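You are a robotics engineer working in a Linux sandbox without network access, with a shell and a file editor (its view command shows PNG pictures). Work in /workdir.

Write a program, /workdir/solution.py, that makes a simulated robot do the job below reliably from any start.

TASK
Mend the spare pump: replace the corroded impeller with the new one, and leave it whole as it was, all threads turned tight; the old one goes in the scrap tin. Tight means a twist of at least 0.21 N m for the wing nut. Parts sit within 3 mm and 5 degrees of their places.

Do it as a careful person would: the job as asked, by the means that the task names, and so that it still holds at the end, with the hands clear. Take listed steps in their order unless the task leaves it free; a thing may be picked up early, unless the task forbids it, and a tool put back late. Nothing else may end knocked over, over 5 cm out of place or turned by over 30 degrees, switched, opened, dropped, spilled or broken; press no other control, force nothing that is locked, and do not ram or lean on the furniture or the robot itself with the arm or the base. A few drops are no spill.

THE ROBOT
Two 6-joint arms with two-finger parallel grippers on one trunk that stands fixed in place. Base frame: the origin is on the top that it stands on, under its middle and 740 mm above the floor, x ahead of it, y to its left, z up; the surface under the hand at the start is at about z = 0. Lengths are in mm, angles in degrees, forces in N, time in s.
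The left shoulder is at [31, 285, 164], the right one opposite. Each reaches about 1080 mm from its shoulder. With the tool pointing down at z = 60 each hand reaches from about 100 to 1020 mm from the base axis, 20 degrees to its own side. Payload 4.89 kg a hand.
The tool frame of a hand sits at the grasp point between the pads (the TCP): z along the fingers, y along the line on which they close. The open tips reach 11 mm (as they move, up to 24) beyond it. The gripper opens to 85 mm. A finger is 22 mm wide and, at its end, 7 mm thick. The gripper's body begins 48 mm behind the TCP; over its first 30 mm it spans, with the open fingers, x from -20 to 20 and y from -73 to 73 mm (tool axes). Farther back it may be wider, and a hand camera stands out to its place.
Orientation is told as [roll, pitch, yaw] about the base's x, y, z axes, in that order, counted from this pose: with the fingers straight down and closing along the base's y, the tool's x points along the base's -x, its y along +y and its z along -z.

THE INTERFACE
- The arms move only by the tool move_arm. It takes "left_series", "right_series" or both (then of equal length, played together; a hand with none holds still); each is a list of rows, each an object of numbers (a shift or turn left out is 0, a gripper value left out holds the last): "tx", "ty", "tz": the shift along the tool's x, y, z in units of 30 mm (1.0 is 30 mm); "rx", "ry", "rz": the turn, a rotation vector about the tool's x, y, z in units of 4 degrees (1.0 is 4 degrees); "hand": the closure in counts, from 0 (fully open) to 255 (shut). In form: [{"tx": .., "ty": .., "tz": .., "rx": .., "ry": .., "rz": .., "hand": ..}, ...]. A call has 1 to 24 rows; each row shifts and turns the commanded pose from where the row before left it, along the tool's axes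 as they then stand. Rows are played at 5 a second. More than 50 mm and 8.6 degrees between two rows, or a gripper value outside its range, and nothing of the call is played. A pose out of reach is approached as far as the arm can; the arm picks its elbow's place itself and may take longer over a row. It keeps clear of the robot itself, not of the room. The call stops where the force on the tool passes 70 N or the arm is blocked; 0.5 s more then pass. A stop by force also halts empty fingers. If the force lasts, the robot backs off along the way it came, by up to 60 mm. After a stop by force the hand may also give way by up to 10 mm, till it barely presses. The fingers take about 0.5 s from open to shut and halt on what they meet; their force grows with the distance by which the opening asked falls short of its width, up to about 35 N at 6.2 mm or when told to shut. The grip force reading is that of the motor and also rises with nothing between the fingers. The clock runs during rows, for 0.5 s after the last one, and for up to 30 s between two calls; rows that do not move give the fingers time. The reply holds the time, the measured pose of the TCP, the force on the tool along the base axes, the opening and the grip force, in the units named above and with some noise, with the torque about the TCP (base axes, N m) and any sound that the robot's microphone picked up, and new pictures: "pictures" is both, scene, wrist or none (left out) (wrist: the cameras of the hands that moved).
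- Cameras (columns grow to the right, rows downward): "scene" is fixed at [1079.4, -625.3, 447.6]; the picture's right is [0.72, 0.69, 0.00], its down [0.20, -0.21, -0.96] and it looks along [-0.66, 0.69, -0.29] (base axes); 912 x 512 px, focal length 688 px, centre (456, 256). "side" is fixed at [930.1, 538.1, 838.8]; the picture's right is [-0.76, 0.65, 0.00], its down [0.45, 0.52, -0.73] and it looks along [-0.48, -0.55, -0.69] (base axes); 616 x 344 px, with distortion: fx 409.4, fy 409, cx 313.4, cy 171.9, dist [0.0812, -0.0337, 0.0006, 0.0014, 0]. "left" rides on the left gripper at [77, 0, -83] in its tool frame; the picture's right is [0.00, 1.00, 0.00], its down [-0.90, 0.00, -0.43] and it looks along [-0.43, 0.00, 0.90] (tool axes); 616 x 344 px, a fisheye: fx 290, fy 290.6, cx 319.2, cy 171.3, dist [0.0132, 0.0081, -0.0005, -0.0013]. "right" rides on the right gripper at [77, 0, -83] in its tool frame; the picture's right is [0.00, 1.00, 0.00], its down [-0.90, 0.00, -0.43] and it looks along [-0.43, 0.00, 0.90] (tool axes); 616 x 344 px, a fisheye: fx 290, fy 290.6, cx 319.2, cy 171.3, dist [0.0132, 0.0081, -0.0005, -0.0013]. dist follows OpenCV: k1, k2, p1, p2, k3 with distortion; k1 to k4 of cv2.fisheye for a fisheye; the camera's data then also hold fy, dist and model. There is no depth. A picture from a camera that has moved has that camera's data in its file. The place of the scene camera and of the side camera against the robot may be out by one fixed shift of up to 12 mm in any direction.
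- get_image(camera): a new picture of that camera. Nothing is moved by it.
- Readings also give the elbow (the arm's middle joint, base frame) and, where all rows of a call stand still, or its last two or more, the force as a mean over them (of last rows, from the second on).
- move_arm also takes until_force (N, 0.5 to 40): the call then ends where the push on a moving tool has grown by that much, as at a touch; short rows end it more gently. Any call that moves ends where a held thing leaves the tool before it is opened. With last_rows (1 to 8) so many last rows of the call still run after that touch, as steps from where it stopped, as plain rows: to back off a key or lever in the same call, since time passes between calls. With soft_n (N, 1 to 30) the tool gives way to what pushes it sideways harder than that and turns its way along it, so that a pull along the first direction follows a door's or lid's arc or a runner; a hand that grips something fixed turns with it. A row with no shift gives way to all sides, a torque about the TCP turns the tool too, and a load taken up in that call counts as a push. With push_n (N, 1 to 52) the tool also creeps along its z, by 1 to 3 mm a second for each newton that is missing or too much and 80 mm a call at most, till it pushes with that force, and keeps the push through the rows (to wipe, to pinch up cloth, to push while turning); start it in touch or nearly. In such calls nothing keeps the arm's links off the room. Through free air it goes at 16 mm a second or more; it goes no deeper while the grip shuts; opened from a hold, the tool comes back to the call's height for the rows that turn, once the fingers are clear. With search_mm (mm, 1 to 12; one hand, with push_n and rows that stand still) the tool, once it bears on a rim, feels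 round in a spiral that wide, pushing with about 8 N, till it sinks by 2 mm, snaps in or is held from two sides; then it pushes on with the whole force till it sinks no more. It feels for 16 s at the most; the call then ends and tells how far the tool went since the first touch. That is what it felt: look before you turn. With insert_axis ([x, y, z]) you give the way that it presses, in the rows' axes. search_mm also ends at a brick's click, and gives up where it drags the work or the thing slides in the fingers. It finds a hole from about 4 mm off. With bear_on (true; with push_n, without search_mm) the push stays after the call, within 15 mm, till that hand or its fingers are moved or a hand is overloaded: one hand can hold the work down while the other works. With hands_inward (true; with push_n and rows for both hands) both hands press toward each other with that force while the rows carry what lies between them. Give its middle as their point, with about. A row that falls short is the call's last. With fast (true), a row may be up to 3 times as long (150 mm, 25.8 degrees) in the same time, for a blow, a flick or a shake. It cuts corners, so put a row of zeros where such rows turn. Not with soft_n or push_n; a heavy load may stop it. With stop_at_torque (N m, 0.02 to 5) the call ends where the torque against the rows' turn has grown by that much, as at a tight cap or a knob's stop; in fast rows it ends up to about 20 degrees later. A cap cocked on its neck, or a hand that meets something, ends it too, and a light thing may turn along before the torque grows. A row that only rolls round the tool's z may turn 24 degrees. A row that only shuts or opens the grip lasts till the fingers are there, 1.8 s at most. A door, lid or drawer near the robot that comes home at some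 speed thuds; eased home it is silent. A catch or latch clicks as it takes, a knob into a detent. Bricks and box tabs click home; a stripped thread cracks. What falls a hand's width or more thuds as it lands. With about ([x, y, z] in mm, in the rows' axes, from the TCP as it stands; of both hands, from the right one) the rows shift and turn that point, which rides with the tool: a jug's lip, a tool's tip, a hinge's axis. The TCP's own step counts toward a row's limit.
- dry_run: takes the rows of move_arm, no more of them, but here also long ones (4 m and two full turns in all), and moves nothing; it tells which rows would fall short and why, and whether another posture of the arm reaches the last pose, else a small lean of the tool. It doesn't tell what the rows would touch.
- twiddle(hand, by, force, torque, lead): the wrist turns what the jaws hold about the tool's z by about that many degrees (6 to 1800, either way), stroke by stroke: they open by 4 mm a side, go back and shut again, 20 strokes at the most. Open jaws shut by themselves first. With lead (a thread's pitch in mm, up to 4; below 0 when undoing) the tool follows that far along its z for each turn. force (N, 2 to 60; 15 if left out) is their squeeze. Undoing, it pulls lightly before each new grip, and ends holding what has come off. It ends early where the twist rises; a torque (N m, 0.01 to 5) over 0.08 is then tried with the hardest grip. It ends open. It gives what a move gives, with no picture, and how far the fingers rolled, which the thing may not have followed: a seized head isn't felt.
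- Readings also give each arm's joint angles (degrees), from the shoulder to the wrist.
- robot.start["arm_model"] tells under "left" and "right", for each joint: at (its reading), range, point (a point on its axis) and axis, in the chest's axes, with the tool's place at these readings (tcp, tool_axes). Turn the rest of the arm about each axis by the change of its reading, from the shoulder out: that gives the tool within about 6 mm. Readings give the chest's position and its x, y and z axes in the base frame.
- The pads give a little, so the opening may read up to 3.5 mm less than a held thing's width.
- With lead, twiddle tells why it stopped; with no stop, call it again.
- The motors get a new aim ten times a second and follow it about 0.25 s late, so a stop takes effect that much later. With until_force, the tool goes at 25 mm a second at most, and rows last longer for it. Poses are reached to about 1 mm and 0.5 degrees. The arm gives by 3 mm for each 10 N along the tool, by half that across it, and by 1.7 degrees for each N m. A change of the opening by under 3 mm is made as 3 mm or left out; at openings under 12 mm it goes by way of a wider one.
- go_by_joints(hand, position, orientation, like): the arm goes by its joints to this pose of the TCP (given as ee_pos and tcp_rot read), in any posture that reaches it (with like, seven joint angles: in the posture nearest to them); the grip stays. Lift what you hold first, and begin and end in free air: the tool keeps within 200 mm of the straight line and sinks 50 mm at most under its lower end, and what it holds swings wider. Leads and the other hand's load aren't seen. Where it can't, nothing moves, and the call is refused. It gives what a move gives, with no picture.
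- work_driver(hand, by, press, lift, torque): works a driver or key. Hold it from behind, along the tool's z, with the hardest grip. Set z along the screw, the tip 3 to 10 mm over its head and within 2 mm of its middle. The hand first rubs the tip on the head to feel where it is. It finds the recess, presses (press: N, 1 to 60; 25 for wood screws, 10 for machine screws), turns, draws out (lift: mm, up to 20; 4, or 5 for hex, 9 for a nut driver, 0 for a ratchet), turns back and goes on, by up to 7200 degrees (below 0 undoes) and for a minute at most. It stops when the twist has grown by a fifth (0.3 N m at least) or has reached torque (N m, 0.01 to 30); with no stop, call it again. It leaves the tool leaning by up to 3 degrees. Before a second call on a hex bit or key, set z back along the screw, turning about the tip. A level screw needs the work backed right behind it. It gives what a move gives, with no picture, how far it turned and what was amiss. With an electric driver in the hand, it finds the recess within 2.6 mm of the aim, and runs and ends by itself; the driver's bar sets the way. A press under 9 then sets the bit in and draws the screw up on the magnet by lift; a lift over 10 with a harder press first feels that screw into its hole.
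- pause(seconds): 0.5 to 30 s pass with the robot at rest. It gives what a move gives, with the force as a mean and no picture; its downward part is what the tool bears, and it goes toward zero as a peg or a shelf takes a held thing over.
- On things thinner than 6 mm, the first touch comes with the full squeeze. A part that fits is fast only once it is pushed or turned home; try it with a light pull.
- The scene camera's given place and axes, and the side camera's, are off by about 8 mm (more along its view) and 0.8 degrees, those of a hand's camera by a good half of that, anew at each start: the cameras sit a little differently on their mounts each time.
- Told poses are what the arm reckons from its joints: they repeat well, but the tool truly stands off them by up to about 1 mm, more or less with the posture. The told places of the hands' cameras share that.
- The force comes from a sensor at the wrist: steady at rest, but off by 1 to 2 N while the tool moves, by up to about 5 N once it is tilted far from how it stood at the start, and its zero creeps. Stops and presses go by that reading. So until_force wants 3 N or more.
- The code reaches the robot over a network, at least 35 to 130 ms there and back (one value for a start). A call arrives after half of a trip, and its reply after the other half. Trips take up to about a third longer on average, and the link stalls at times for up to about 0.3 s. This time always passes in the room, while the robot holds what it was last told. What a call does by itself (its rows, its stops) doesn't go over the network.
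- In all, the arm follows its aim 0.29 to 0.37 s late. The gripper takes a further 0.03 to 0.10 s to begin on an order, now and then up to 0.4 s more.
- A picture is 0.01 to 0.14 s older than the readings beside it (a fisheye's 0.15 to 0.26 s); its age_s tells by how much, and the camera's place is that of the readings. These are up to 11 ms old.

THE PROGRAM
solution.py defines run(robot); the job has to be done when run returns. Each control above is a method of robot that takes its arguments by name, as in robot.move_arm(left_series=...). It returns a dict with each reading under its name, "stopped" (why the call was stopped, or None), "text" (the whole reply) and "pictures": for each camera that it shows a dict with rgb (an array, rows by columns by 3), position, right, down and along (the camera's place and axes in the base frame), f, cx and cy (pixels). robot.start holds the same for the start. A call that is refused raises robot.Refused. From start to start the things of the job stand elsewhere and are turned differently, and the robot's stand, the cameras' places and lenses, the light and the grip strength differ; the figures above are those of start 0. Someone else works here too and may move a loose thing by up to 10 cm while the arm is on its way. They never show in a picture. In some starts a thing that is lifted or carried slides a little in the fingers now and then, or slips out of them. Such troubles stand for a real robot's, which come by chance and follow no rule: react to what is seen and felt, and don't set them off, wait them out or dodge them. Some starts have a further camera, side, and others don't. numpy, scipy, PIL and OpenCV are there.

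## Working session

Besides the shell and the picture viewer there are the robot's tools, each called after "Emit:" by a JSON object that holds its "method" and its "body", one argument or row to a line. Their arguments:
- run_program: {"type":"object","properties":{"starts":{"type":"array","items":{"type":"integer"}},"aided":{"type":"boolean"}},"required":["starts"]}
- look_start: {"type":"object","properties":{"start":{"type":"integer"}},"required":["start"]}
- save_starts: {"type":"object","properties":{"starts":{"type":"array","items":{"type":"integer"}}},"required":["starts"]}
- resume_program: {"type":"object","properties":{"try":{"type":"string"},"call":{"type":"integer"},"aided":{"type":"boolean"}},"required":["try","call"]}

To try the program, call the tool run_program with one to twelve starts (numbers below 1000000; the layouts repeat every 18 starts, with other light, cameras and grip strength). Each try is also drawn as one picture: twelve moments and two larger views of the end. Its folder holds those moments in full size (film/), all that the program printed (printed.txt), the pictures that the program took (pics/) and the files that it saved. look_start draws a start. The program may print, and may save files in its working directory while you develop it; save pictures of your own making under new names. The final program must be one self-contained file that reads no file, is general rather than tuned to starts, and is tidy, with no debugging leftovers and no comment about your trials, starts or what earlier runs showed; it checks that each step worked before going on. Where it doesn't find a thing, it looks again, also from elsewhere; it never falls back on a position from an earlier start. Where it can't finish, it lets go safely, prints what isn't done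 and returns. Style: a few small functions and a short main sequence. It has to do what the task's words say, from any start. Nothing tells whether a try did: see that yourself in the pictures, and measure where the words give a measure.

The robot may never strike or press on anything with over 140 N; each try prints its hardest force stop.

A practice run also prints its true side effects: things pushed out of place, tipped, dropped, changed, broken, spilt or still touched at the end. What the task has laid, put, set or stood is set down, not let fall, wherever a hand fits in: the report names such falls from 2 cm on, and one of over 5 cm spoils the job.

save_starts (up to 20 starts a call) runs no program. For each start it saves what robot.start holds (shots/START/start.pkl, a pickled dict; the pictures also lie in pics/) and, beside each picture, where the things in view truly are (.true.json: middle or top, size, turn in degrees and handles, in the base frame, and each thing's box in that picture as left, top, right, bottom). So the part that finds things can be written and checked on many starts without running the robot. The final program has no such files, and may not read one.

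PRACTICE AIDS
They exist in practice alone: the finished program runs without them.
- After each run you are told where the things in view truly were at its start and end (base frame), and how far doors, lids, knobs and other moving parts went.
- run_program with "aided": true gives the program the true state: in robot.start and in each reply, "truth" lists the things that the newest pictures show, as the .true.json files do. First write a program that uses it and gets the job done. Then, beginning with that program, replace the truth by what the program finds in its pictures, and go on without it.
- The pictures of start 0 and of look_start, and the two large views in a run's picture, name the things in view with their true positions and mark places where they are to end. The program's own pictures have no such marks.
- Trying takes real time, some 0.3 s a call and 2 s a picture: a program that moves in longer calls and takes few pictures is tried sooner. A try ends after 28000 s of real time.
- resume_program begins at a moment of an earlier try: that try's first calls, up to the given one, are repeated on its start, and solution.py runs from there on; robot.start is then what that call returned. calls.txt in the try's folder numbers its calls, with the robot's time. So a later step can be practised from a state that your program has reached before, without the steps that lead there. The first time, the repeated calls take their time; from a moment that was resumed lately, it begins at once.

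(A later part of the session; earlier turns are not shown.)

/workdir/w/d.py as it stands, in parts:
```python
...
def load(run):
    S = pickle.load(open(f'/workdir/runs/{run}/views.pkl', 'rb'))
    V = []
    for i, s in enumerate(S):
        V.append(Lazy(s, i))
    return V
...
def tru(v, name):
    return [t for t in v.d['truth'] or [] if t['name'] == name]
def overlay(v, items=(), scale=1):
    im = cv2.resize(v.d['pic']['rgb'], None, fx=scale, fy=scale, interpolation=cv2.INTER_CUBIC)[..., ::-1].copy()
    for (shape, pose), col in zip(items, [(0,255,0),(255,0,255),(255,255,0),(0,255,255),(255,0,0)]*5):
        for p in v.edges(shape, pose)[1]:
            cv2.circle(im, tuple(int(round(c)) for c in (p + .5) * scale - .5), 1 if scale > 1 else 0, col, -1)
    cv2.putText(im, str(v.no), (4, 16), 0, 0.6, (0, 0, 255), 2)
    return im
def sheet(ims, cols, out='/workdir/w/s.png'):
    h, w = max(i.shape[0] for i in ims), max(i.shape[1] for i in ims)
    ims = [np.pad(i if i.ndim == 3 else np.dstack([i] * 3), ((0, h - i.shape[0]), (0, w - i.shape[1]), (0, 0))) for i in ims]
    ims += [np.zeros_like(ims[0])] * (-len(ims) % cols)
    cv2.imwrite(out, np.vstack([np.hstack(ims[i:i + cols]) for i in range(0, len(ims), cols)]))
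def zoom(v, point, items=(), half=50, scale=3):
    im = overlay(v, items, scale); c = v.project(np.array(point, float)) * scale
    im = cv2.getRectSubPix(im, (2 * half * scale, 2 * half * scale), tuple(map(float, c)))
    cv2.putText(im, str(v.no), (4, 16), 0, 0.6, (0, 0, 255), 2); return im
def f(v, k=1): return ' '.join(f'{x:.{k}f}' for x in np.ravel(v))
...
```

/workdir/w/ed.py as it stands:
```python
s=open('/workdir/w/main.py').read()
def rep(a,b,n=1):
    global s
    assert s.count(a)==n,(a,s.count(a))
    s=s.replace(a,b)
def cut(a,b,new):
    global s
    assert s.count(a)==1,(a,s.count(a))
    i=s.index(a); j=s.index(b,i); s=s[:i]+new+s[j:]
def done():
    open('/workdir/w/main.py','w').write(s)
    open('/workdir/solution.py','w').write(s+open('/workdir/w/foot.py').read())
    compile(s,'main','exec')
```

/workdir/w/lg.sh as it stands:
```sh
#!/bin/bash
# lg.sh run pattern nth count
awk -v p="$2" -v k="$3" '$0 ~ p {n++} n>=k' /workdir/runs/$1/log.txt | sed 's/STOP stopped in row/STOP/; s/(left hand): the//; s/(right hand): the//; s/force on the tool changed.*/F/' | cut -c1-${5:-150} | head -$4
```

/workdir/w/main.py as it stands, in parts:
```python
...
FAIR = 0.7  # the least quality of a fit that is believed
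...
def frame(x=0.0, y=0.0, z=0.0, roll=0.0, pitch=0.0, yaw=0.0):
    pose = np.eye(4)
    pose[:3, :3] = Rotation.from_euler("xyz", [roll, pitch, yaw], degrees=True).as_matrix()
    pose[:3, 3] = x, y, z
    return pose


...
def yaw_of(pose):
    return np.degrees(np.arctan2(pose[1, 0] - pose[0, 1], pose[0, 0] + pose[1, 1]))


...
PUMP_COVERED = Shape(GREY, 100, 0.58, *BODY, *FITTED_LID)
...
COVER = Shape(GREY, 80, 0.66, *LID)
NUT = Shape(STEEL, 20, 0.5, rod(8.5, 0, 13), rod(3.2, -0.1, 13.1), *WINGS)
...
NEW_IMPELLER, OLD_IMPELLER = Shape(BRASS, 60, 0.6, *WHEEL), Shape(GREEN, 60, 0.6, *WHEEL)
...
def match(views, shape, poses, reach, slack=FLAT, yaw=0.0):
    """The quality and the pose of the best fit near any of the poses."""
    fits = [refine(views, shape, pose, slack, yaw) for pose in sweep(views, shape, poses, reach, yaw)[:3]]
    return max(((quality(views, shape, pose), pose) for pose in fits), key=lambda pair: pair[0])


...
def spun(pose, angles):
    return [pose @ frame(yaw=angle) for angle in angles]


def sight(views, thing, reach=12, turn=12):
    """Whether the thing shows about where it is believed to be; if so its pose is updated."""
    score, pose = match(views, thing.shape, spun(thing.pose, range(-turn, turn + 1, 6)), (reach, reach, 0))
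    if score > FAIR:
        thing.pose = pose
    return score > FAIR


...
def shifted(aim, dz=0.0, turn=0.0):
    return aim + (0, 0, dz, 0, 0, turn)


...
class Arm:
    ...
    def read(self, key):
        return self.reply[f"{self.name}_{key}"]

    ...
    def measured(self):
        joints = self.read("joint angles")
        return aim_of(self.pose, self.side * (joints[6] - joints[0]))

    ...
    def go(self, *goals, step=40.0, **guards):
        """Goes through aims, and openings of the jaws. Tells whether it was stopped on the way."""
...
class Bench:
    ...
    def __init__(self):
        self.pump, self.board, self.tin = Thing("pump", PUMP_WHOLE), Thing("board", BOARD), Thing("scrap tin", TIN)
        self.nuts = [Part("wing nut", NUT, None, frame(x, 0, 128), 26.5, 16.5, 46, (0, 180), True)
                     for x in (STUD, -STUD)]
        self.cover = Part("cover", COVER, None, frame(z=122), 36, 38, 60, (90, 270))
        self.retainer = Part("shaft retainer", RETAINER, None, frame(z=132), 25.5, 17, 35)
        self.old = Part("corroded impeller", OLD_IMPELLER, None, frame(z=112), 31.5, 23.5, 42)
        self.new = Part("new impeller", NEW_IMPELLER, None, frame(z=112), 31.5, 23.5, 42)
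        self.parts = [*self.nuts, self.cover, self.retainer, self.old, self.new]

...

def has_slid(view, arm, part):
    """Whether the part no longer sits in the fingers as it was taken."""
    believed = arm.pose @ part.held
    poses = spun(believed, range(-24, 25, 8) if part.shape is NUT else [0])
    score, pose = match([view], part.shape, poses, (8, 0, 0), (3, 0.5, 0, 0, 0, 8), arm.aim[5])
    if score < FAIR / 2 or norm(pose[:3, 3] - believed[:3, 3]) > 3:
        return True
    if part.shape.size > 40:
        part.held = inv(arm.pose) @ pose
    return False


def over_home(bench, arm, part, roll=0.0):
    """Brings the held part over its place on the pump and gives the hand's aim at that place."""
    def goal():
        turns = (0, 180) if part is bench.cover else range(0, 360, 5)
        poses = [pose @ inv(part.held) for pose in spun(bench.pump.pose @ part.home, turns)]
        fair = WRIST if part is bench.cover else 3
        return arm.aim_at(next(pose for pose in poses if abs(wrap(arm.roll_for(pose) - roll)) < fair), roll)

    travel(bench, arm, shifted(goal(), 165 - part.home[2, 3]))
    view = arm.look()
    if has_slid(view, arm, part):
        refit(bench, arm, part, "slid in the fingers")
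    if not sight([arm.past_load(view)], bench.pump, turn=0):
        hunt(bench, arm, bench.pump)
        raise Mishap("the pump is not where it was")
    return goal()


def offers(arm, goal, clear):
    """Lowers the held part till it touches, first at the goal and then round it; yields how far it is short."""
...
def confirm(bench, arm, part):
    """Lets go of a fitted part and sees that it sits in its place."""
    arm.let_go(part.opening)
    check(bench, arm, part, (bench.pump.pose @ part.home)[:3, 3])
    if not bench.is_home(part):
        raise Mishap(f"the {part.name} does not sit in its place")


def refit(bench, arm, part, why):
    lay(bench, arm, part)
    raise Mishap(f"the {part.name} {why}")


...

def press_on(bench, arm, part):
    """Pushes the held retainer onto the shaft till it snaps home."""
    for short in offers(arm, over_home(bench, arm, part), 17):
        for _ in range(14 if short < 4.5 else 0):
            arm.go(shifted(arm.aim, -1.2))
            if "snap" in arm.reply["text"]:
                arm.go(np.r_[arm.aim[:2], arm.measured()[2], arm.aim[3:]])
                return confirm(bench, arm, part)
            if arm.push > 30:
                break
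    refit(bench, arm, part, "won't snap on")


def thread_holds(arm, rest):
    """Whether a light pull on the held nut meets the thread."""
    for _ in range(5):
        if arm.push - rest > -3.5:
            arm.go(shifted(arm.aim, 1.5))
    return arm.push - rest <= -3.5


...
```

```bash
cd /workdir && grep -n "heard" runs/018_start1/log.txt | cut -c1-250; echo; grep -h -B9 -A1 "snap" runs/018_start{2,11}/log.txt | sed 's/stopped in row//; s/(left hand): the force on the tool changed by as.//' | cut -c1-150;  grep -B9 -A3 "snap" runs/018_start1/log.txt | cut -c1-150; grep -h maxrss runs/018_*/log.txt
```

```text
189:#172 362s l 3 p 413.8 14.2 169.8 r 0.1 -0.1 -39.6 F -0.3 0.5 -1.0 T -0.02 w 16.8  heard: pop
399:#352 663s l 1 p 413.5 15.1 158.9 r -0.2 0.2 -36.6 F -3.5 3.3 12.1 T 0.03 w 16.8  heard: snap

   match RETAINER [40] q 0.71 [547.0 64.8 165.7 y112.2 t0.3] 0.1s
   match PUMP_OPEN [40] q 1.17 [546.8 64.8 0.0 y117.2 t0.0] 0.1s
#237 440s l 1 p 546.7 64.8 175.0 r 0.0 -0.3 -22.5 F 0.3 -0.2 0.5 T 0.01 w 16.8 
#238 443s l 8 p 546.5 64.8 159.0 r 0.0 -0.3 -22.5 F 0.3 -0.3 0.8 T 0.0 w 16.8 STOP  8 much
#239 444s l 1 p 546.5 64.8 159.0 r 0.0 -0.3 -22.5 F 0.0 -0.4 2.7 T 0.01 w 16.8 
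#240 444s l 1 p 546.6 64.8 158.9 r 0.0 -0.3 -22.5 F -0.5 0.1 4.8 T 0.02 w 16.8 
#241 445s l 1 p 546.8 64.6 158.9 r 0.1 0.1 -22.5 F -0.6 0.3 7.6 T 0.01 w 16.8 
#242 446s l 1 p 547.0 64.5 158.8 r 0.1 0.1 -22.5 F -1.3 0.6 12.0 T 0.02 w 16.8 
#243 447s l 1 p 547.3 64.4 159.0 r 0.0 -0.1 -22.5 F 0.2 -0.5 13.5 T 0.01 w 16.8 
#244 448s l 1 p 546.9 64.8 157.9 r 0.1 0.0 -22.4 F -1.1 -0.3 13.8 T 0.03 w 16.8  heard: snap
#245 449s l 1 p 547.0 64.8 158.0 r -0.1 0.1 -22.5 F 0.6 -0.7 0.7 T 0.0 w 16.8 
--
   match RETAINER [40] q 0.72 [454.6 33.2 164.4 y44.2 t0.2] 0.1s
   match PUMP_OPEN [40] q 1.14 [455.0 33.4 -0.0 y39.1 t0.0] 0.2s
#237 445s l 1 p 454.3 33.2 174.1 r 0.3 0.3 -30.7 F 0.0 0.1 0.5 T 0.02 w 16.8 
#238 448s l 8 p 454.6 32.9 159.0 r 0.3 0.3 -30.7 F 0.3 0.1 1.3 T 0.03 w 16.8 STOP  8 much
#239 449s l 1 p 454.6 32.9 158.9 r 0.3 0.3 -30.7 F 0.0 0.2 3.4 T 0.03 w 16.8 
#240 450s l 1 p 454.7 32.9 158.9 r 0.3 0.3 -30.7 F -0.3 0.3 5.6 T 0.03 w 16.8 
#241 450s l 1 p 454.8 32.8 158.8 r 0.3 0.2 -30.7 F -1.0 0.6 7.8 T 0.03 w 16.8 
#242 451s l 1 p 455.0 32.7 158.7 r 0.3 0.2 -30.7 F -1.7 1.7 12.6 T 0.03 w 16.8 
#243 452s l 1 p 455.2 32.9 158.8 r 0.3 0.2 -30.7 F -2.5 2.0 15.1 T 0.03 w 16.8 
#244 453s l 1 p 455.1 33.2 158.0 r 0.3 0.3 -30.6 F -4.3 3.5 15.9 T 0.02 w 16.8  heard: snap
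#245 454s l 1 p 455.1 33.3 158.0 r 0.2 0.3 -30.7 F 0.1 0.3 1.1 T 0.03 w 16.8 
#315 594s l 2 p 415.9 15.0 174.8 r -0.3 -0.5 -34.4 F -0.1 0.8 -1.3 T -0.01 w 16.8 
>> lay left shaft retainer
>> lower left
#316 597s l 11 p 503.4 232.7 73.0 r -0.1 -0.1 -34.3 F -0.1 0.4 -0.2 T -0.01 w 16.8 
#317 600s l 13 p 504.2 232.6 33.3 r -0.2 -0.1 -34.4 F 0.2 0.7 0.4 T -0.01 w 16.8 STOP stopped in row 13 (left hand): the force on the tool changed by 
#318 602s l 1 p 504.2 232.7 33.2 r -0.2 -0.1 -34.3 F 0.1 1.1 -0.3 T -0.01 w 36.3 
#319 602s l 1 p 503.6 232.7 65.2 r -0.1 -0.1 -34.4 F -0.7 0.6 -1.7 T -0.02 w 36.3 
#321 LOOK 45 503.6 232.7 65.4 retainer 503 233 17 y83 t0 | nut 444 232 20 y-57 t0
   match RETAINER [45] q 1.04 [504.2 232.7 9.0 y39.4 t0.0] 0.2s
<< press_on Mishap: the shaft retainer won't snap on
>> hunt left shaft retainer
#322 609s l 24 p 527.9 203.0 204.8 r -0.1 -0.1 120.7 F -0.1 0.9 -0.9 T -0.02 w 36.3 
#323 611s l 3 p 528.7 201.8 204.8 r -0.1 0.0 128.4 F 0.1 1.4 -0.9 T -0.01 w 84.9 
--
>> has_slid left shaft retainer
   match RETAINER [51] q 0.75 [413.5 14.9 165.1 y172.3 t0.1] 0.0s
   match PUMP_OPEN [51] q 1.10 [413.2 15.1 0.0 y123.0 t0.0] 0.1s
#346 656s l 1 p 413.5 15.3 175.5 r -0.3 0.3 -36.6 F -0.4 0.8 -0.2 T 0.0 w 16.8 
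#347 658s l 8 p 413.5 15.4 160.1 r -0.3 0.3 -36.6 F 0.0 1.1 1.0 T -0.01 w 16.8 STOP stopped in row 8 (left hand): the force on the tool changed by as 
#348 659s l 1 p 413.5 15.4 160.1 r -0.2 0.3 -36.6 F -0.1 1.3 2.4 T 0.0 w 16.8 
#349 660s l 1 p 413.6 15.3 160.0 r -0.2 0.2 -36.6 F -0.5 1.4 4.8 T 0.0 w 16.8 
#350 661s l 1 p 413.8 15.2 159.9 r -0.2 0.2 -36.6 F -0.8 1.5 7.1 T 0.0 w 16.8 
#351 662s l 1 p 414.0 15.0 159.8 r -0.2 0.2 -36.6 F -1.5 2.0 9.6 T 0.01 w 16.8 
#352 663s l 1 p 413.5 15.1 158.9 r -0.2 0.2 -36.6 F -3.5 3.3 12.1 T 0.03 w 16.8  heard: snap
#353 664s l 1 p 413.5 15.1 158.8 r -0.1 0.1 -36.6 F -0.1 0.7 0.2 T 0.03 w 16.8 
>> confirm left shaft retainer
#354 665s l 1 p 413.4 15.1 158.8 r -0.1 0.1 -36.6 F -0.1 0.8 -0.2 T 0.0 w 34.7 
maxrss 298 cpu 70.162316699
maxrss 296 cpu 33.100440165
maxrss 294 cpu 66.009203682
maxrss 288 cpu 88.846939419
maxrss 288 cpu 32.735151559
maxrss 294 cpu 32.509415764
```

```bash
cd /workdir/w && cat > t1.py <<'EOF'
from d import *
import re,glob
# in-hand fits of the big parts with more freedom
for fn in sorted(glob.glob('../runs/01[78]_*/views.pkl')):
    run=fn.split('/')[2]; V=load(run); L=open(f'../runs/{run}/log.txt').read(); out=[]
    for m in re.finditer(r'>> has_slid.*\n\s+match (COVER|NEW_IMPELLER) \[(\d+)\] q [\d.]+ \[([-\d. ]+) y([-\d.]+)',L):
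        S=getattr(M,m[1]); v=V[int(m[2])]; p=frame(*map(float,m[3].split()),yaw=float(m[4])); H=v.d['hand']
        sc,po=match([v],S,[p],(5,0,5),(3,.5,3,0,5,8),yaw_of(H))
        d=inv(H)@po; d0=inv(H)@p
        out.append(f"{m[1][:3]} q{sc:.2f} d {f(d[:3,3]-d0[:3,3])} pitch {np.degrees(np.arcsin(d[0,2])):.1f}")
    print(run,' | '.join(out))
EOF
python t1.py
```

```text
017_start103 NEW q0.92 d 0.3 0.1 -0.0 pitch -1.2 | COV q1.10 d -0.0 0.0 0.1 pitch -0.0
017_start104 NEW q0.94 d 0.5 -0.1 -0.5 pitch -0.7 | COV q1.03 d -0.1 0.0 0.1 pitch -0.1
017_start105 NEW q1.02 d 0.2 -0.0 0.0 pitch -0.8 | COV q1.08 d -0.1 -0.0 0.2 pitch 0.1
017_start108 NEW q0.93 d 0.3 -0.0 -0.3 pitch -1.0 | COV q1.10 d -0.2 -0.1 0.6 pitch -0.2
017_start109 NEW q0.93 d 0.5 0.2 -0.5 pitch -1.0 | COV q1.05 d 0.1 -0.0 -0.1 pitch 0.1
017_start110 NEW q0.90 d 0.3 -0.1 -0.4 pitch -0.5 | COV q1.01 d 0.1 0.1 -0.3 pitch 0.3
018_start1 NEW q0.91 d 0.5 0.2 -0.8 pitch -1.3 | COV q1.07 d -0.1 0.1 0.2 pitch -0.2
018_start11 NEW q0.98 d 0.0 0.0 -0.0 pitch -0.7 | COV q1.00 d -0.1 -0.0 0.3 pitch -0.1
018_start12 NEW q1.05 d -0.1 0.0 0.7 pitch -0.9 | COV q1.06 d -0.3 -0.1 0.8 pitch -0.0
018_start15 NEW q0.93 d 0.5 0.1 -0.4 pitch -0.7 | COV q1.09 d -0.5 -0.1 1.0 pitch 0.1
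018_start17 NEW q1.02 d 0.7 -0.0 -0.7 pitch -1.4 | COV q1.01 d 0.0 -0.0 0.1 pitch 0.0
018_start2 NEW q0.97 d 0.2 -0.0 -0.3 pitch -0.6 | COV q1.05 d 0.1 0.0 -0.1 pitch -0.2
```

```bash
cd /workdir/w && python - <<'EOF'
from ed import *
cut('def has_slid','def over_home','''def has_slid(view, arm, part):
    """Whether the part no longer sits in the fingers as it was taken; a large part shows well enough to be measured."""
    believed, large = arm.pose @ part.held, part.shape.size > 40
    poses = spun(believed, range(-24, 25, 8) if part.shape is NUT else [0])
    score, pose = match([view], part.shape, poses, (8, 0, 5 * large), (3, 0.5, 3 * large, 0, 0, 8), arm.aim[5])
    if score < (FAIR if large else FAIR / 2) or norm(pose[:3, 3] - believed[:3, 3]) > 3:
        return True
    if large:
        part.held = inv(arm.pose) @ pose
    return False


''')
rep("frame(z=132), 25.5, 17, 35)","frame(z=132), 28, 17, 35)")
cut('def press_on','def thread_holds','''def press_on(bench, arm, part):
    """Pushes the held retainer onto the shaft till it snaps home."""
    on_shaft = any(short < 4.5 for short in offers(arm, over_home(bench, arm, part), 17))
    for _ in range(16):
        if not on_shaft or arm.push > 30 or "snap" in arm.reply["text"]:
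            break
        arm.go(shifted(arm.aim, -1.2))
    if "snap" not in arm.reply["text"]:
        refit(bench, arm, part, "won't snap on")
    arm.go(np.r_[arm.aim[:2], arm.measured()[2], arm.aim[3:]])
    confirm(bench, arm, part)


''')
rep('''    if score > FAIR:
        part.pose = pose
    return score > FAIR''','''    if score > FAIR:
        part.pose = max(spun(pose, (0, 180)), key=lambda same: same[:3, 0] @ part.pose[:3, 0])
    return score > FAIR''')
done()
EOF
cat > sm.sh <<'EOF'
#!/bin/bash
for f in /workdir/runs/$1*/log.txt; do echo "== $(basename $(dirname $f)) $(grep -c 'STOP.*force on the tool changed' $f) touches"; grep -E "^<<|^>> hunt|thud|left the tool|Traceback|Error" $f | cut -c1-200 | head -${2:-12}; done
EOF
chmod +x sm.sh
```

```text
(no output)
```

Emit:
{"method": "run_program", "body": {
  "starts": [100,101,102,106,107,112,113,114],
  "aided": true
}}

```text
start 100: the program ran to its end; ended at 783 s after 390 calls; force stops 0; side effects: none; picture: runs/019_start100/film.png
truly, at the start (base frame, mm): pump motor middle [522.0, -44.0, 71.0], turned 115.0 degrees; new impeller middle [419.0, 296.0, 19.0], turned -118.0 degrees; pump cover middle [522.0, -44.0, 138.0], turned 115.0 degrees; wing nut middle [497.0, 11.0, 139.0], turned 115.0 degrees; wing nut middle [547.0, -98.0, 139.0], turned 115.0 degrees; spare scrap top [555.0, -245.0, 4.0], turned 87.0 degrees; spare pump leaflet middle [269.0, -10.0, 133.0], turned 94.0 degrees; pump board middle [577.0, 233.0, 5.0], turned 97.0 degrees; scrap tin middle [555.0, -245.0, 16.0], turned 87.0 degrees
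truly, at the end (base frame, mm): pump motor middle [522.0, -44.0, 71.0], turned 114.0 degrees; new impeller middle [522.0, -43.0, 122.0], turned -148.0 degrees; pump cover middle [522.0, -44.0, 138.0], turned 115.0 degrees; wing nut middle [497.0, 11.0, 139.0], turned 15.0 degrees; wing nut middle [547.0, -98.0, 139.0], turned 23.0 degrees; corroded impeller middle [556.0, -245.0, 14.0], turned 88.0 degrees; spare scrap top [555.0, -245.0, 4.0], turned 87.0 degrees
The pump is mended.

start 101: the program ran to its end; ended at 835 s after 402 calls; force stops 0; side effects: none; picture: runs/019_start101/film.png
truly, at the start (base frame, mm): pump motor middle [455.0, 34.0, 71.0], turned 39.0 degrees; new impeller middle [544.0, 311.0, 19.0], turned 18.0 degrees; pump cover middle [455.0, 33.0, 138.0], turned 39.0 degrees; wing nut middle [502.0, 71.0, 139.0], turned 39.0 degrees; wing nut middle [409.0, -4.0, 139.0], turned 39.0 degrees; spare scrap top [264.0, -116.0, 4.0], turned 82.0 degrees; spare pump leaflet middle [268.0, 314.0, 133.0], turned 41.0 degrees
truly, at the end (base frame, mm): pump motor middle [454.0, 35.0, 71.0], turned 39.0 degrees; new impeller middle [454.0, 34.0, 122.0], turned -18.0 degrees; pump cover middle [454.0, 35.0, 138.0], turned 39.0 degrees; wing nut middle [501.0, 72.0, 139.0], turned -151.0 degrees; wing nut middle [407.0, -3.0, 139.0], turned -157.0 degrees; corroded impeller middle [263.0, -118.0, 14.0], turned 38.0 degrees; spare scrap top [264.0, -116.0, 4.0], turned 82.0 degrees
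Again: the pump is not where it was.
The pump is mended.

start 102: the program ran to its end; ended at 802 s after 405 calls; force stops 0; side effects: none; picture: runs/019_start102/film.png
truly, at the start (base frame, mm): pump motor middle [526.0, -95.0, 71.0], turned 81.0 degrees; new impeller middle [493.0, 320.0, 19.0], turned 108.0 degrees; pump cover middle [526.0, -95.0, 138.0], turned 81.0 degrees; wing nut middle [535.0, -36.0, 139.0], turned 81.0 degrees; wing nut middle [517.0, -154.0, 139.0], turned 81.0 degrees; spare scrap top [485.0, -326.0, 4.0], turned 84.0 degrees; scrap tin middle [485.0, -326.0, 16.0], turned 84.0 degrees; spare pump leaflet middle [212.0, -107.0, 133.0], turned 89.0 degrees; pump board middle [528.0, 199.0, 5.0], turned 101.0 degrees
truly, at the end (base frame, mm): pump motor middle [526.0, -95.0, 71.0], turned 81.0 degrees; new impeller middle [527.0, -95.0, 122.0], turned 62.0 degrees; pump cover middle [527.0, -95.0, 138.0], turned 81.0 degrees; wing nut middle [536.0, -35.0, 139.0], turned -163.0 degrees; wing nut middle [517.0, -154.0, 139.0], turned 179.0 degrees; corroded impeller middle [486.0, -324.0, 14.0], turned 63.0 degrees; spare scrap top [485.0, -326.0, 4.0], turned 84.0 degrees
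The pump is mended.

start 106: the program ran to its end; ended at 743 s after 374 calls; force stops 0; side effects: none; picture: runs/019_start106/film.png
truly, at the start (base frame, mm): pump motor middle [457.0, -47.0, 71.0], turned 83.0 degrees; new impeller middle [583.0, 181.0, 19.0], turned -117.0 degrees; pump cover middle [458.0, -47.0, 138.0], turned 83.0 degrees; wing nut middle [465.0, 13.0, 139.0], turned 83.0 degrees; wing nut middle [450.0, -106.0, 139.0], turned 83.0 degrees; spare scrap top [463.0, -250.0, 4.0], turned 55.0 degrees; scrap tin middle [463.0, -250.0, 16.0], turned 55.0 degrees; spare pump leaflet middle [207.0, 35.0, 133.0], turned 93.0 degrees; pump board middle [529.0, 241.0, 5.0], turned 99.0 degrees
truly, at the end (base frame, mm): pump motor middle [457.0, -46.0, 71.0], turned 84.0 degrees; new impeller middle [457.0, -47.0, 122.0], turned -150.0 degrees; pump cover middle [458.0, -46.0, 138.0], turned 83.0 degrees; wing nut middle [464.0, 13.0, 139.0], turned 26.0 degrees; wing nut middle [451.0, -106.0, 139.0], turned 10.0 degrees; corroded impeller middle [461.0, -250.0, 14.0], turned 59.0 degrees; spare scrap top [463.0, -250.0, 4.0], turned 55.0 degrees
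The pump is mended.

start 107: the program ran to its end; ended at 741 s after 374 calls; force stops 0; side effects: none; picture: runs/019_start107/film.png
truly, at the start (base frame, mm): pump motor middle [424.0, 37.0, 71.0], turned 103.0 degrees; new impeller middle [123.0, 150.0, 19.0], turned -57.0 degrees; pump cover middle [424.0, 37.0, 138.0], turned 103.0 degrees; wing nut middle [411.0, 95.0, 139.0], turned 103.0 degrees; wing nut middle [438.0, -21.0, 139.0], turned 103.0 degrees; spare scrap top [581.0, -169.0, 4.0], turned 169.0 degrees; scrap tin middle [581.0, -169.0, 16.0], turned 169.0 degrees
truly, at the end (base frame, mm): pump motor middle [424.0, 38.0, 71.0], turned 103.0 degrees; new impeller middle [424.0, 37.0, 122.0], turned -37.0 degrees; pump cover middle [425.0, 37.0, 138.0], turned 102.0 degrees; wing nut middle [411.0, 96.0, 139.0], turned 22.0 degrees; wing nut middle [437.0, -21.0, 139.0], turned 16.0 degrees; corroded impeller middle [580.0, -170.0, 14.0], turned 81.0 degrees; spare scrap top [581.0, -169.0, 4.0], turned 169.0 degrees
The pump is mended.

start 112: the program ran to its end; ended at 716 s after 371 calls; force stops 0; side effects: none; picture: runs/019_start112/film.png
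truly, at the start (base frame, mm): pump motor middle [511.0, -32.0, 71.0], turned 57.0 degrees; new impeller middle [509.0, 189.0, 19.0], turned 40.0 degrees; pump cover middle [511.0, -32.0, 138.0], turned 57.0 degrees; wing nut middle [544.0, 19.0, 139.0], turned 57.0 degrees; wing nut middle [478.0, -82.0, 139.0], turned 57.0 degrees; spare scrap top [564.0, -277.0, 4.0], turned 108.0 degrees; scrap tin middle [564.0, -277.0, 16.0], turned 108.0 degrees; spare pump leaflet middle [209.0, 45.0, 133.0], turned 81.0 degrees
truly, at the end (base frame, mm): pump motor middle [510.0, -31.0, 71.0], turned 57.0 degrees; new impeller middle [511.0, -31.0, 122.0], turned 14.0 degrees; pump cover middle [511.0, -31.0, 138.0], turned 57.0 degrees; wing nut middle [543.0, 19.0, 139.0], turned -151.0 degrees; wing nut middle [477.0, -81.0, 139.0], turned -158.0 degrees; corroded impeller middle [565.0, -275.0, 14.0], turned 25.0 degrees; spare scrap top [564.0, -277.0, 4.0], turned 108.0 degrees
The pump is mended.

start 113: the program ran to its end; ended at 753 s after 375 calls; force stops 0; side effects: none; picture: runs/019_start113/film.png
truly, at the start (base frame, mm): pump motor middle [415.0, 23.0, 71.0], turned 79.0 degrees; new impeller middle [411.0, 276.0, 19.0], turned 137.0 degrees; pump cover middle [415.0, 23.0, 138.0], turned 79.0 degrees; wing nut middle [427.0, 82.0, 139.0], turned 79.0 degrees; wing nut middle [403.0, -36.0, 139.0], turned 79.0 degrees; spare scrap top [484.0, -213.0, 4.0], turned 83.0 degrees; scrap tin middle [484.0, -213.0, 16.0], turned 83.0 degrees
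truly, at the end (base frame, mm): pump motor middle [415.0, 23.0, 71.0], turned 78.0 degrees; new impeller middle [415.0, 23.0, 122.0], turned 109.0 degrees; pump cover middle [415.0, 23.0, 138.0], turned 78.0 degrees; wing nut middle [427.0, 82.0, 139.0], turned 23.0 degrees; wing nut middle [403.0, -35.0, 139.0], turned -174.0 degrees; corroded impeller middle [482.0, -215.0, 14.0], turned 53.0 degrees; spare scrap top [484.0, -213.0, 4.0], turned 83.0 degrees
The pump is mended.

start 114: the program ran to its end; ended at 556 s after 205 calls; force stops 0; side effects: none; picture: runs/019_start114/film.png
truly, at the start (base frame, mm): pump motor middle [558.0, -17.0, 71.0], turned 109.0 degrees; new impeller middle [554.0, 229.0, 19.0], turned -75.0 degrees; pump cover middle [558.0, -17.0, 138.0], turned 109.0 degrees; wing nut middle [539.0, 40.0, 139.0], turned 109.0 degrees; wing nut middle [577.0, -74.0, 139.0], turned 109.0 degrees; spare scrap top [483.0, -210.0, 4.0], turned 86.0 degrees; pump board middle [532.0, 319.0, 5.0], turned 96.0 degrees; scrap tin middle [483.0, -210.0, 16.0], turned 86.0 degrees
truly, at the end (base frame, mm): pump motor middle [557.0, -17.0, 71.0], turned 109.0 degrees; new impeller middle [554.0, 229.0, 19.0], turned -75.0 degrees; pump cover middle [537.0, 43.0, 121.0], turned 110.0 degrees; shaft retainer middle [558.0, -17.0, 140.0], turned 109.0 degrees; wing nut middle [425.0, 194.0, 20.0], turned -45.0 degrees; wing nut middle [419.0, 249.0, 20.0], turned -73.0 degrees; corroded impeller middle [558.0, -17.0, 122.0], turned 109.0 degrees; spare scrap top [483.0, -210.0, 4.0], turned 86.0 degrees
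Again: the cover slipped out.
Stopped: the cover is lost. Not done: open pump, scrap old impeller, fit new impeller, close pump.
```

```bash
cd /workdir; w/sm.sh 019; w/lg.sh 019_start114 ">> pick left cover" 1 200 170 | grep -v "^#1[5-9].* [lr] [0-9]* p" | head -60; grep -B6 -A14 ">> hunt left pump" runs/019_start101/log.txt | grep -v "^#.* [lr] [0-9]* p" | cut -c1-180
```

```text
== 019_start100 10 touches
>> hunt left cover
== 019_start101 10 touches
>> hunt left pump
<< screw_on Mishap: the pump is not where it was
== 019_start102 11 touches
>> hunt left wing nut
== 019_start106 10 touches
== 019_start107 10 touches
== 019_start112 10 touches
== 019_start113 10 touches
== 019_start114 2 touches
#152 338s l 15 p 507.0 127.4 206.5 r -0.3 -0.3 18.8 F -1.0 -0.1 0.4 T -0.01 w 0.0 STOP stopped in row 6 (left hand): the held thing left the tool; the comman
<< lower Mishap: the cover slipped out
>> hunt left cover
<< hunt GiveUp: the cover is lost
<< move GiveUp: the cover is lost
>> pick left cover
#144 328s l 10 p 558.5 -18.2 190.0 r 0.0 -0.1 18.9 F -1.1 -0.3 -0.1 T 0.01 w 60.0 
#146 LOOK 23 558.5 -18.2 190.0 motor 557 -17 71 y109 t0 | cover 558 -17 138 y109 t0
   match COVER [23] q 0.94 [558.1 -18.0 122.0 y108.7 t0.0] 0.1s
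#147 330s l 1 p 558.2 -17.9 181.6 r 0.1 0.0 18.9 F -1.1 0.3 0.8 T 0.02 w 60.0 
#148 332s l 5 p 558.5 -18.0 158.3 r 0.1 0.0 18.9 F -0.3 0.0 0.3 T 0.0 w 60.0 
#149 334s l 1 p 558.4 -17.9 158.4 r 0.0 0.0 18.9 F -1.3 1.1 1.1 T -0.03 w 38.0 
   held [-0.4 0.0 -36.4 y89.8 t0.0]
>> lower left
<< lower Mishap: the cover slipped out
>> hunt left cover
#155 LOOK 24 524.2 91.0 205.4 motor 557 -17 71 y109 t0 | impeller 554 229 19 y-75 t0 | cover 537 43 121 y110 t60 | retainer 558 -17 140 y109 t0 | nut 425 194 20 y-45 t0 |
#158 LOOK 25 470.9 109.0 204.9 motor 557 -17 71 y109 t0 | impeller 554 229 19 y-75 t0 | cover 537 43 121 y110 t60 | retainer 558 -17 140 y109 t0 | nut 425 194 20 y-45 t0 
#161 LOOK 26 489.8 162.7 204.7 motor 557 -17 71 y109 t0 | impeller 554 229 19 y-75 t0 | cover 537 43 121 y110 t60 | nut 425 194 20 y-45 t0 | nut 419 249 20 y-73 t0 | tin 
#164 LOOK 27 543.1 145.0 204.6 motor 557 -17 71 y109 t0 | impeller 554 229 19 y-75 t0 | cover 537 43 121 y110 t60 | retainer 558 -17 140 y109 t0 | nut 425 194 20 y-45 t0 
   match PUMP_COVERED [24, 25, 26, 27] q 0.67 [558.4 -18.8 -0.0 y108.5 t0.0] 1.5s
   match COVER [24, 25, 26, 27] q 0.46 [554.2 67.1 12.7 y136.7 t71.1] 1.6s
   match COVER [24, 25, 26, 27] q 0.32 [543.7 29.8 68.0 y127.6 t5.0] 2.4s
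   match COVER [24, 25, 26, 27] q 0.50 [523.2 52.7 1.7 y21.1 t71.1] 1.8s
#168 LOOK 28 524.8 91.2 309.8 motor 557 -17 71 y109 t0 | impeller 554 229 19 y-75 t0 | cover 537 43 121 y110 t60 | retainer 558 -17 140 y109 t0 | nut 425 194 20 y-45 t0 |
#171 LOOK 29 470.6 109.1 310.0 motor 557 -17 71 y109 t0 | impeller 554 229 19 y-75 t0 | cover 537 43 121 y110 t60 | retainer 558 -17 140 y109 t0 | nut 425 194 20 y-45 t0 
#174 LOOK 30 489.5 163.4 310.4 motor 557 -17 71 y109 t0 | impeller 554 229 19 y-75 t0 | cover 537 43 121 y110 t60 | nut 425 194 20 y-45 t0 | nut 419 249 20 y-73 t0 | impe
#177 LOOK 31 543.0 145.3 309.8 motor 557 -17 71 y109 t0 | impeller 554 229 19 y-75 t0 | cover 537 43 121 y110 t60 | retainer 558 -17 140 y109 t0 | nut 425 194 20 y-45 t0 
   match PUMP_COVERED [28, 29, 30, 31] q 0.68 [558.2 -18.2 -0.0 y108.8 t0.0] 1.6s
   match COVER [28, 29, 30, 31] q 0.65 [540.3 34.1 115.6 y87.7 t119.4] 2.5s
   match COVER [28, 29, 30, 31] q 0.43 [532.4 5.6 5.9 y163.3 t10.6] 1.6s
   match COVER [28, 29, 30, 31] q 0.45 [574.6 21.6 15.7 y163.5 t146.9] 2.3s
#181 LOOK 32 567.8 -56.8 219.6 motor 557 -17 71 y109 t0 | impeller 554 229 19 y-75 t0 | cover 537 43 121 y110 t60 | retainer 558 -17 140 y109 t0 | nut 425 194 20 y-45 t0 
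#184 LOOK 33 519.1 -28.5 219.9 motor 557 -17 71 y109 t0 | impeller 554 229 19 y-75 t0 | cover 537 43 121 y110 t60 | retainer 558 -17 140 y109 t0 | nut 425 194 20 y-45 t0 
#187 LOOK 34 548.5 20.3 219.9 motor 557 -17 71 y109 t0 | impeller 554 229 19 y-75 t0 | cover 537 43 121 y110 t60 | retainer 558 -17 140 y109 t0 | nut 425 194 20 y-45 t0 |
#190 LOOK 35 596.6 -7.3 220.1 motor 557 -17 71 y109 t0 | impeller 554 229 19 y-75 t0 | cover 537 43 121 y110 t60 | retainer 558 -17 140 y109 t0 | nut 425 194 20 y-45 t0 |
   match PUMP_COVERED [32, 33, 34, 35] q 0.81 [558.2 -18.3 -0.0 y108.6 t0.0] 2.1s
   match COVER [32, 33, 34, 35] q 0.44 [542.4 30.1 111.0 y-88.0 t51.0] 2.1s
   match COVER [32, 33, 34, 35] q 0.30 [591.6 38.5 43.3 y-37.3 t88.5] 1.6s
   match COVER [32, 33, 34, 35] q 0.36 [530.4 -73.4 80.2 y-138.2 t115.0] 1.2s
#194 LOOK 36 562.4 289.6 260.2 motor 557 -17 71 y109 t0 | impeller 554 229 19 y-75 t0 | cover 537 43 121 y110 t60 | retainer 558 -17 140 y109 t0 | nut 425 194 20 y-45 t0 
#197 LOOK 37 506.1 286.8 260.2 motor 557 -17 71 y109 t0 | impeller 554 229 19 y-75 t0 | cover 537 43 121 y110 t60 | retainer 558 -17 140 y109 t0 | nut 425 194 20 y-45 t0 
#200 LOOK 38 503.4 343.5 260.0 motor 557 -17 71 y109 t0 | impeller 554 229 19 y-75 t0 | cover 537 43 121 y110 t60 | nut 425 194 20 y-45 t0 | nut 419 249 20 y-73 t0
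#201 524s l 15 p 559.0 347.3 260.1 r -0.1 0.1 -131.6 F -1.2 -0.7 -0.6 T -0.02 w 85.1 
#203 LOOK 39 559.0 347.3 260.2 motor 557 -17 71 y109 t0 | impeller 554 229 19 y-75 t0 | cover 537 43 121 y110 t60 | nut 425 194 20 y-45 t0 | nut 419 249 20 y-73 t0
   match PUMP_COVERED [36, 37, 38, 39] q 0.90 [558.0 -19.3 -0.0 y108.8 t0.0] 1.2s
   match COVER [36, 37, 38, 39] q 0.50 [717.4 543.3 -4.2 y-138.0 t52.1] 1.2s
   match COVER [36, 37, 38, 39] q 0.36 [718.1 433.7 -6.4 y-170.9 t50.8] 1.5s
   match COVER [36, 37, 38, 39] q 0.34 [714.3 259.4 -3.7 y-133.9 t52.3] 1.6s
<< hunt GiveUp: the cover is lost
<< move GiveUp: the cover is lost
#204 551s r 2 p 342.8 -292.8 580.2 r -0.1 0.3 -1.4 F -0.4 0.3 0.0 T 0.0 w 85.1 
#205 556s l 18 p 305.1 229.6 579.8 r 0.2 -0.1 -12.2 F -0.7 -0.2 -1.1 T 0.0 w 85.1 
maxrss 288 cpu 260.258173928
>> screw_on left wing nut
#334 LOOK 52 408.1 -3.6 192.7 motor 455 34 71 y39 t0 | impeller 455 34 122 y-17 t0 | cover 455 35 138 y39 t0 | nut 408 -4 177 y-127 t1
>> has_slid left wing nut
   match NUT [52] q 0.93 [407.8 -3.3 166.2 y53.3 t0.2] 0.9s
   match PUMP_COVERED [52] q 0.68 [454.2 35.6 0.0 y39.6 t0.0] 0.6s
>> hunt left pump
#337 LOOK 53 465.6 -4.5 205.3 motor 455 34 71 y39 t0 | impeller 455 34 122 y-17 t0 | cover 455 35 138 y39 t0 | nut 501 72 139 y-151 t0 | nut 465 -4 190 y-77 t1 | impeller 263 -118 
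#340 LOOK 54 416.1 24.4 204.7 motor 455 34 71 y39 t0 | impeller 455 34 122 y-17 t0 | cover 455 35 138 y39 t0 | nut 501 72 139 y-151 t0 | nut 417 24 190 y-167 t1 | impeller 263 -118
#343 LOOK 55 444.5 73.1 204.7 motor 455 34 71 y39 t0 | impeller 455 34 122 y-17 t0 | cover 455 35 138 y39 t0 | nut 501 72 139 y-151 t0 | nut 445 72 190 y103 t1 | impeller 263 -118 
#346 LOOK 56 493.2 44.3 204.6 motor 455 34 71 y39 t0 | impeller 455 34 122 y-17 t0 | cover 455 35 138 y39 t0 | nut 501 72 139 y-151 t0 | nut 493 44 190 y13 t1 | impeller 263 -118 1
   match PUMP_COVERED [53, 54, 55, 56] q 0.31 [757.9 263.2 0.0 y-47.1 t0.0] 7.4s
   match PUMP_COVERED [53, 54, 55, 56] q 0.22 [609.7 53.9 -0.0 y-154.9 t0.0] 9.9s
   match PUMP_COVERED [53, 54, 55, 56] q 0.30 [437.1 20.2 -0.0 y-139.3 t0.0] 10.8s
#350 LOOK 57 465.0 -4.2 310.3 motor 455 34 71 y39 t0 | impeller 455 34 122 y-17 t0 | cover 455 35 138 y39 t0 | nut 501 72 139 y-151 t0 | nut 464 -4 295 y-77 t1 | impeller 263 -118 
```

View /workdir/runs/019_start114/film.png

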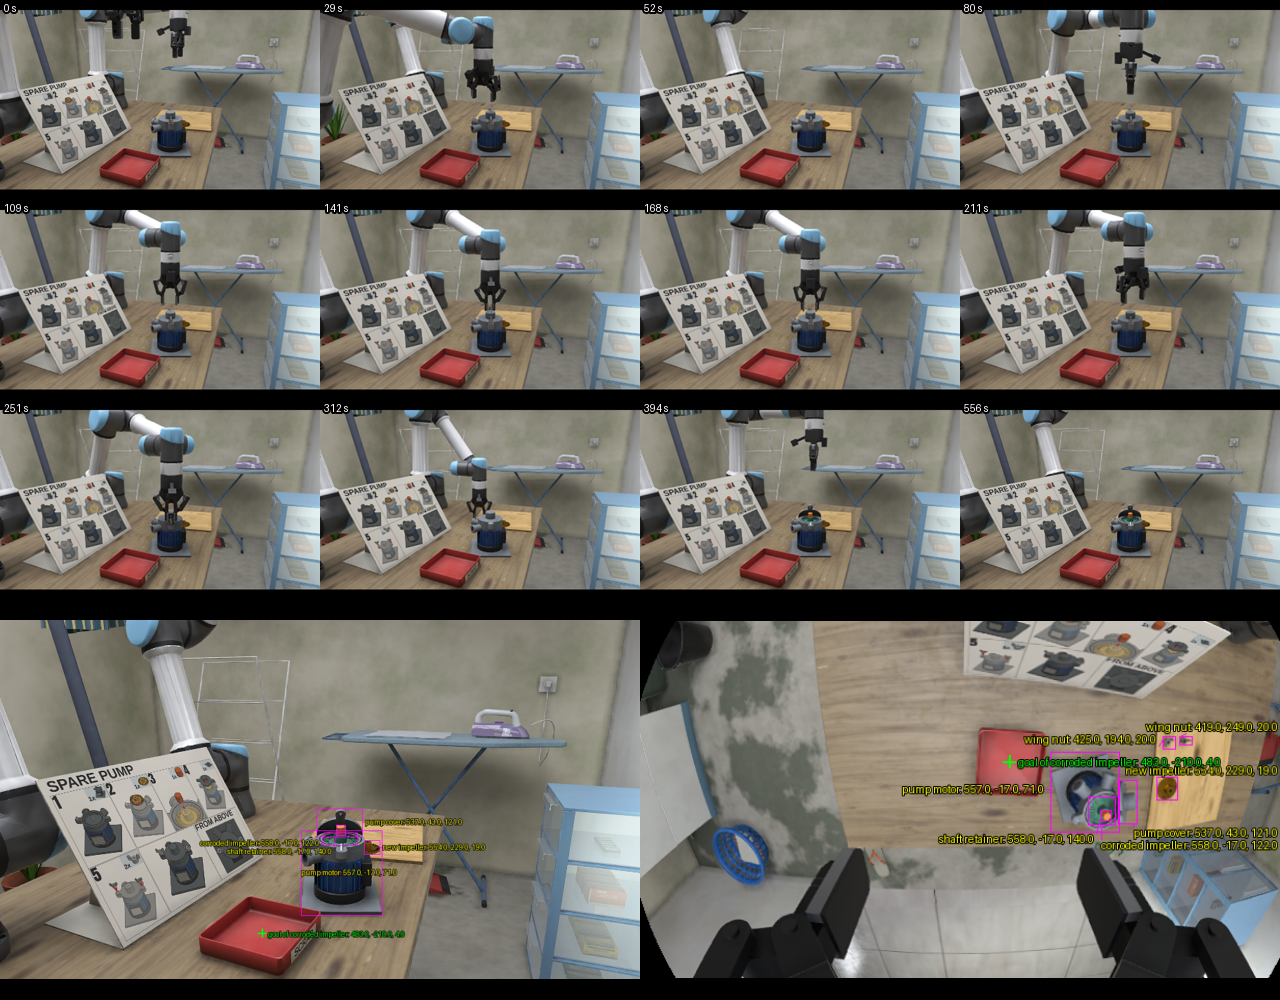

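```bash
cd /workdir/w && cat > t1.py <<'EOF'
from d import *
V=load('019_start114'); print(tru(V[25],'pump cover'))
sheet([zoom(V[i],(545,25,121),[],half=85,scale=2) for i in (24,25,26,27,32,33,34,35)],4)
EOF
python t1.py; sed -n '/^#149/,/^#153/p' ../runs/019_start114/log.txt | cut -c1-200; sed -n 148,154p ../runs/019_start114/calls.txt | cut -c1-200
```

```text
[{'name': 'pump cover', 'centre': [537.0, 43.0, 121.0], 'size': [141.0, 94.0, 32.0], 'yaw': 110.0, 'tilt': 60, 'foot_top_z': [51.0, 190.0]}]
#149 334s l 1 p 558.4 -17.9 158.4 r 0.0 0.0 18.9 F -1.3 1.1 1.1 T -0.03 w 38.0 
#150 335s l 3 p 558.4 -18.0 169.8 r 0.1 0.0 18.9 F -0.6 -0.2 -3.4 T -0.03 w 38.0 
#151 336s l 2 p 558.3 -18.0 194.0 r 0.1 -0.1 18.9 F -1.6 0.1 -2.3 T -0.01 w 38.0 
   held [-0.4 0.0 -36.4 y89.8 t0.0]
>> lower left
#152 338s l 15 p 507.0 127.4 206.5 r -0.3 -0.3 18.8 F -1.0 -0.1 0.4 T -0.01 w 0.0 STOP stopped in row 6 (left hand): the held thing left the tool; the comman
<< lower Mishap: the cover slipped out
>> hunt left cover
#153 343s l 16 p 524.2 91.0 205.4 r 0.0 -0.1 116.2 F -1.2 -0.5 0.4 T -0.02 w 85.1 
148 332.2 s move_arm
149 333.9 s move_arm
150 335.3 s move_arm
151 336.4 s move_arm
152 338.1 s move_arm
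153 342.6 s move_arm
154 343.7 s pause
```

View /workdir/w/s.png

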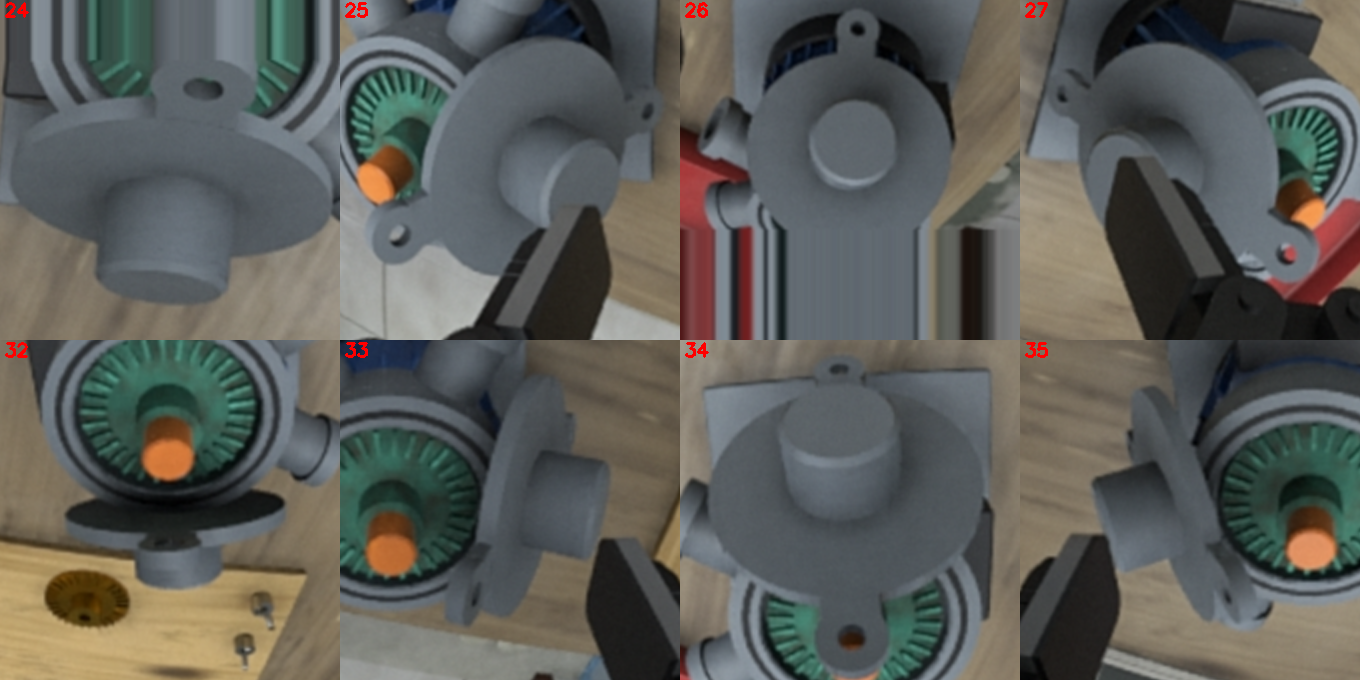

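```bash
cd /workdir/w && cat > t1.py <<'EOF'
from d import *
V=load('019_start101'); p=frame(455,34.5,0,yaw=39)
a=overlay(V[52],[(PUMP_COVERED,p)],2)
V=load('017_start108'); b=overlay(V[56],[(PUMP_COVERED,frame(492,7.7,0,yaw=49.4))],2)
sheet([a,b],1)
EOF
python t1.py
```

```text
(no output)
```

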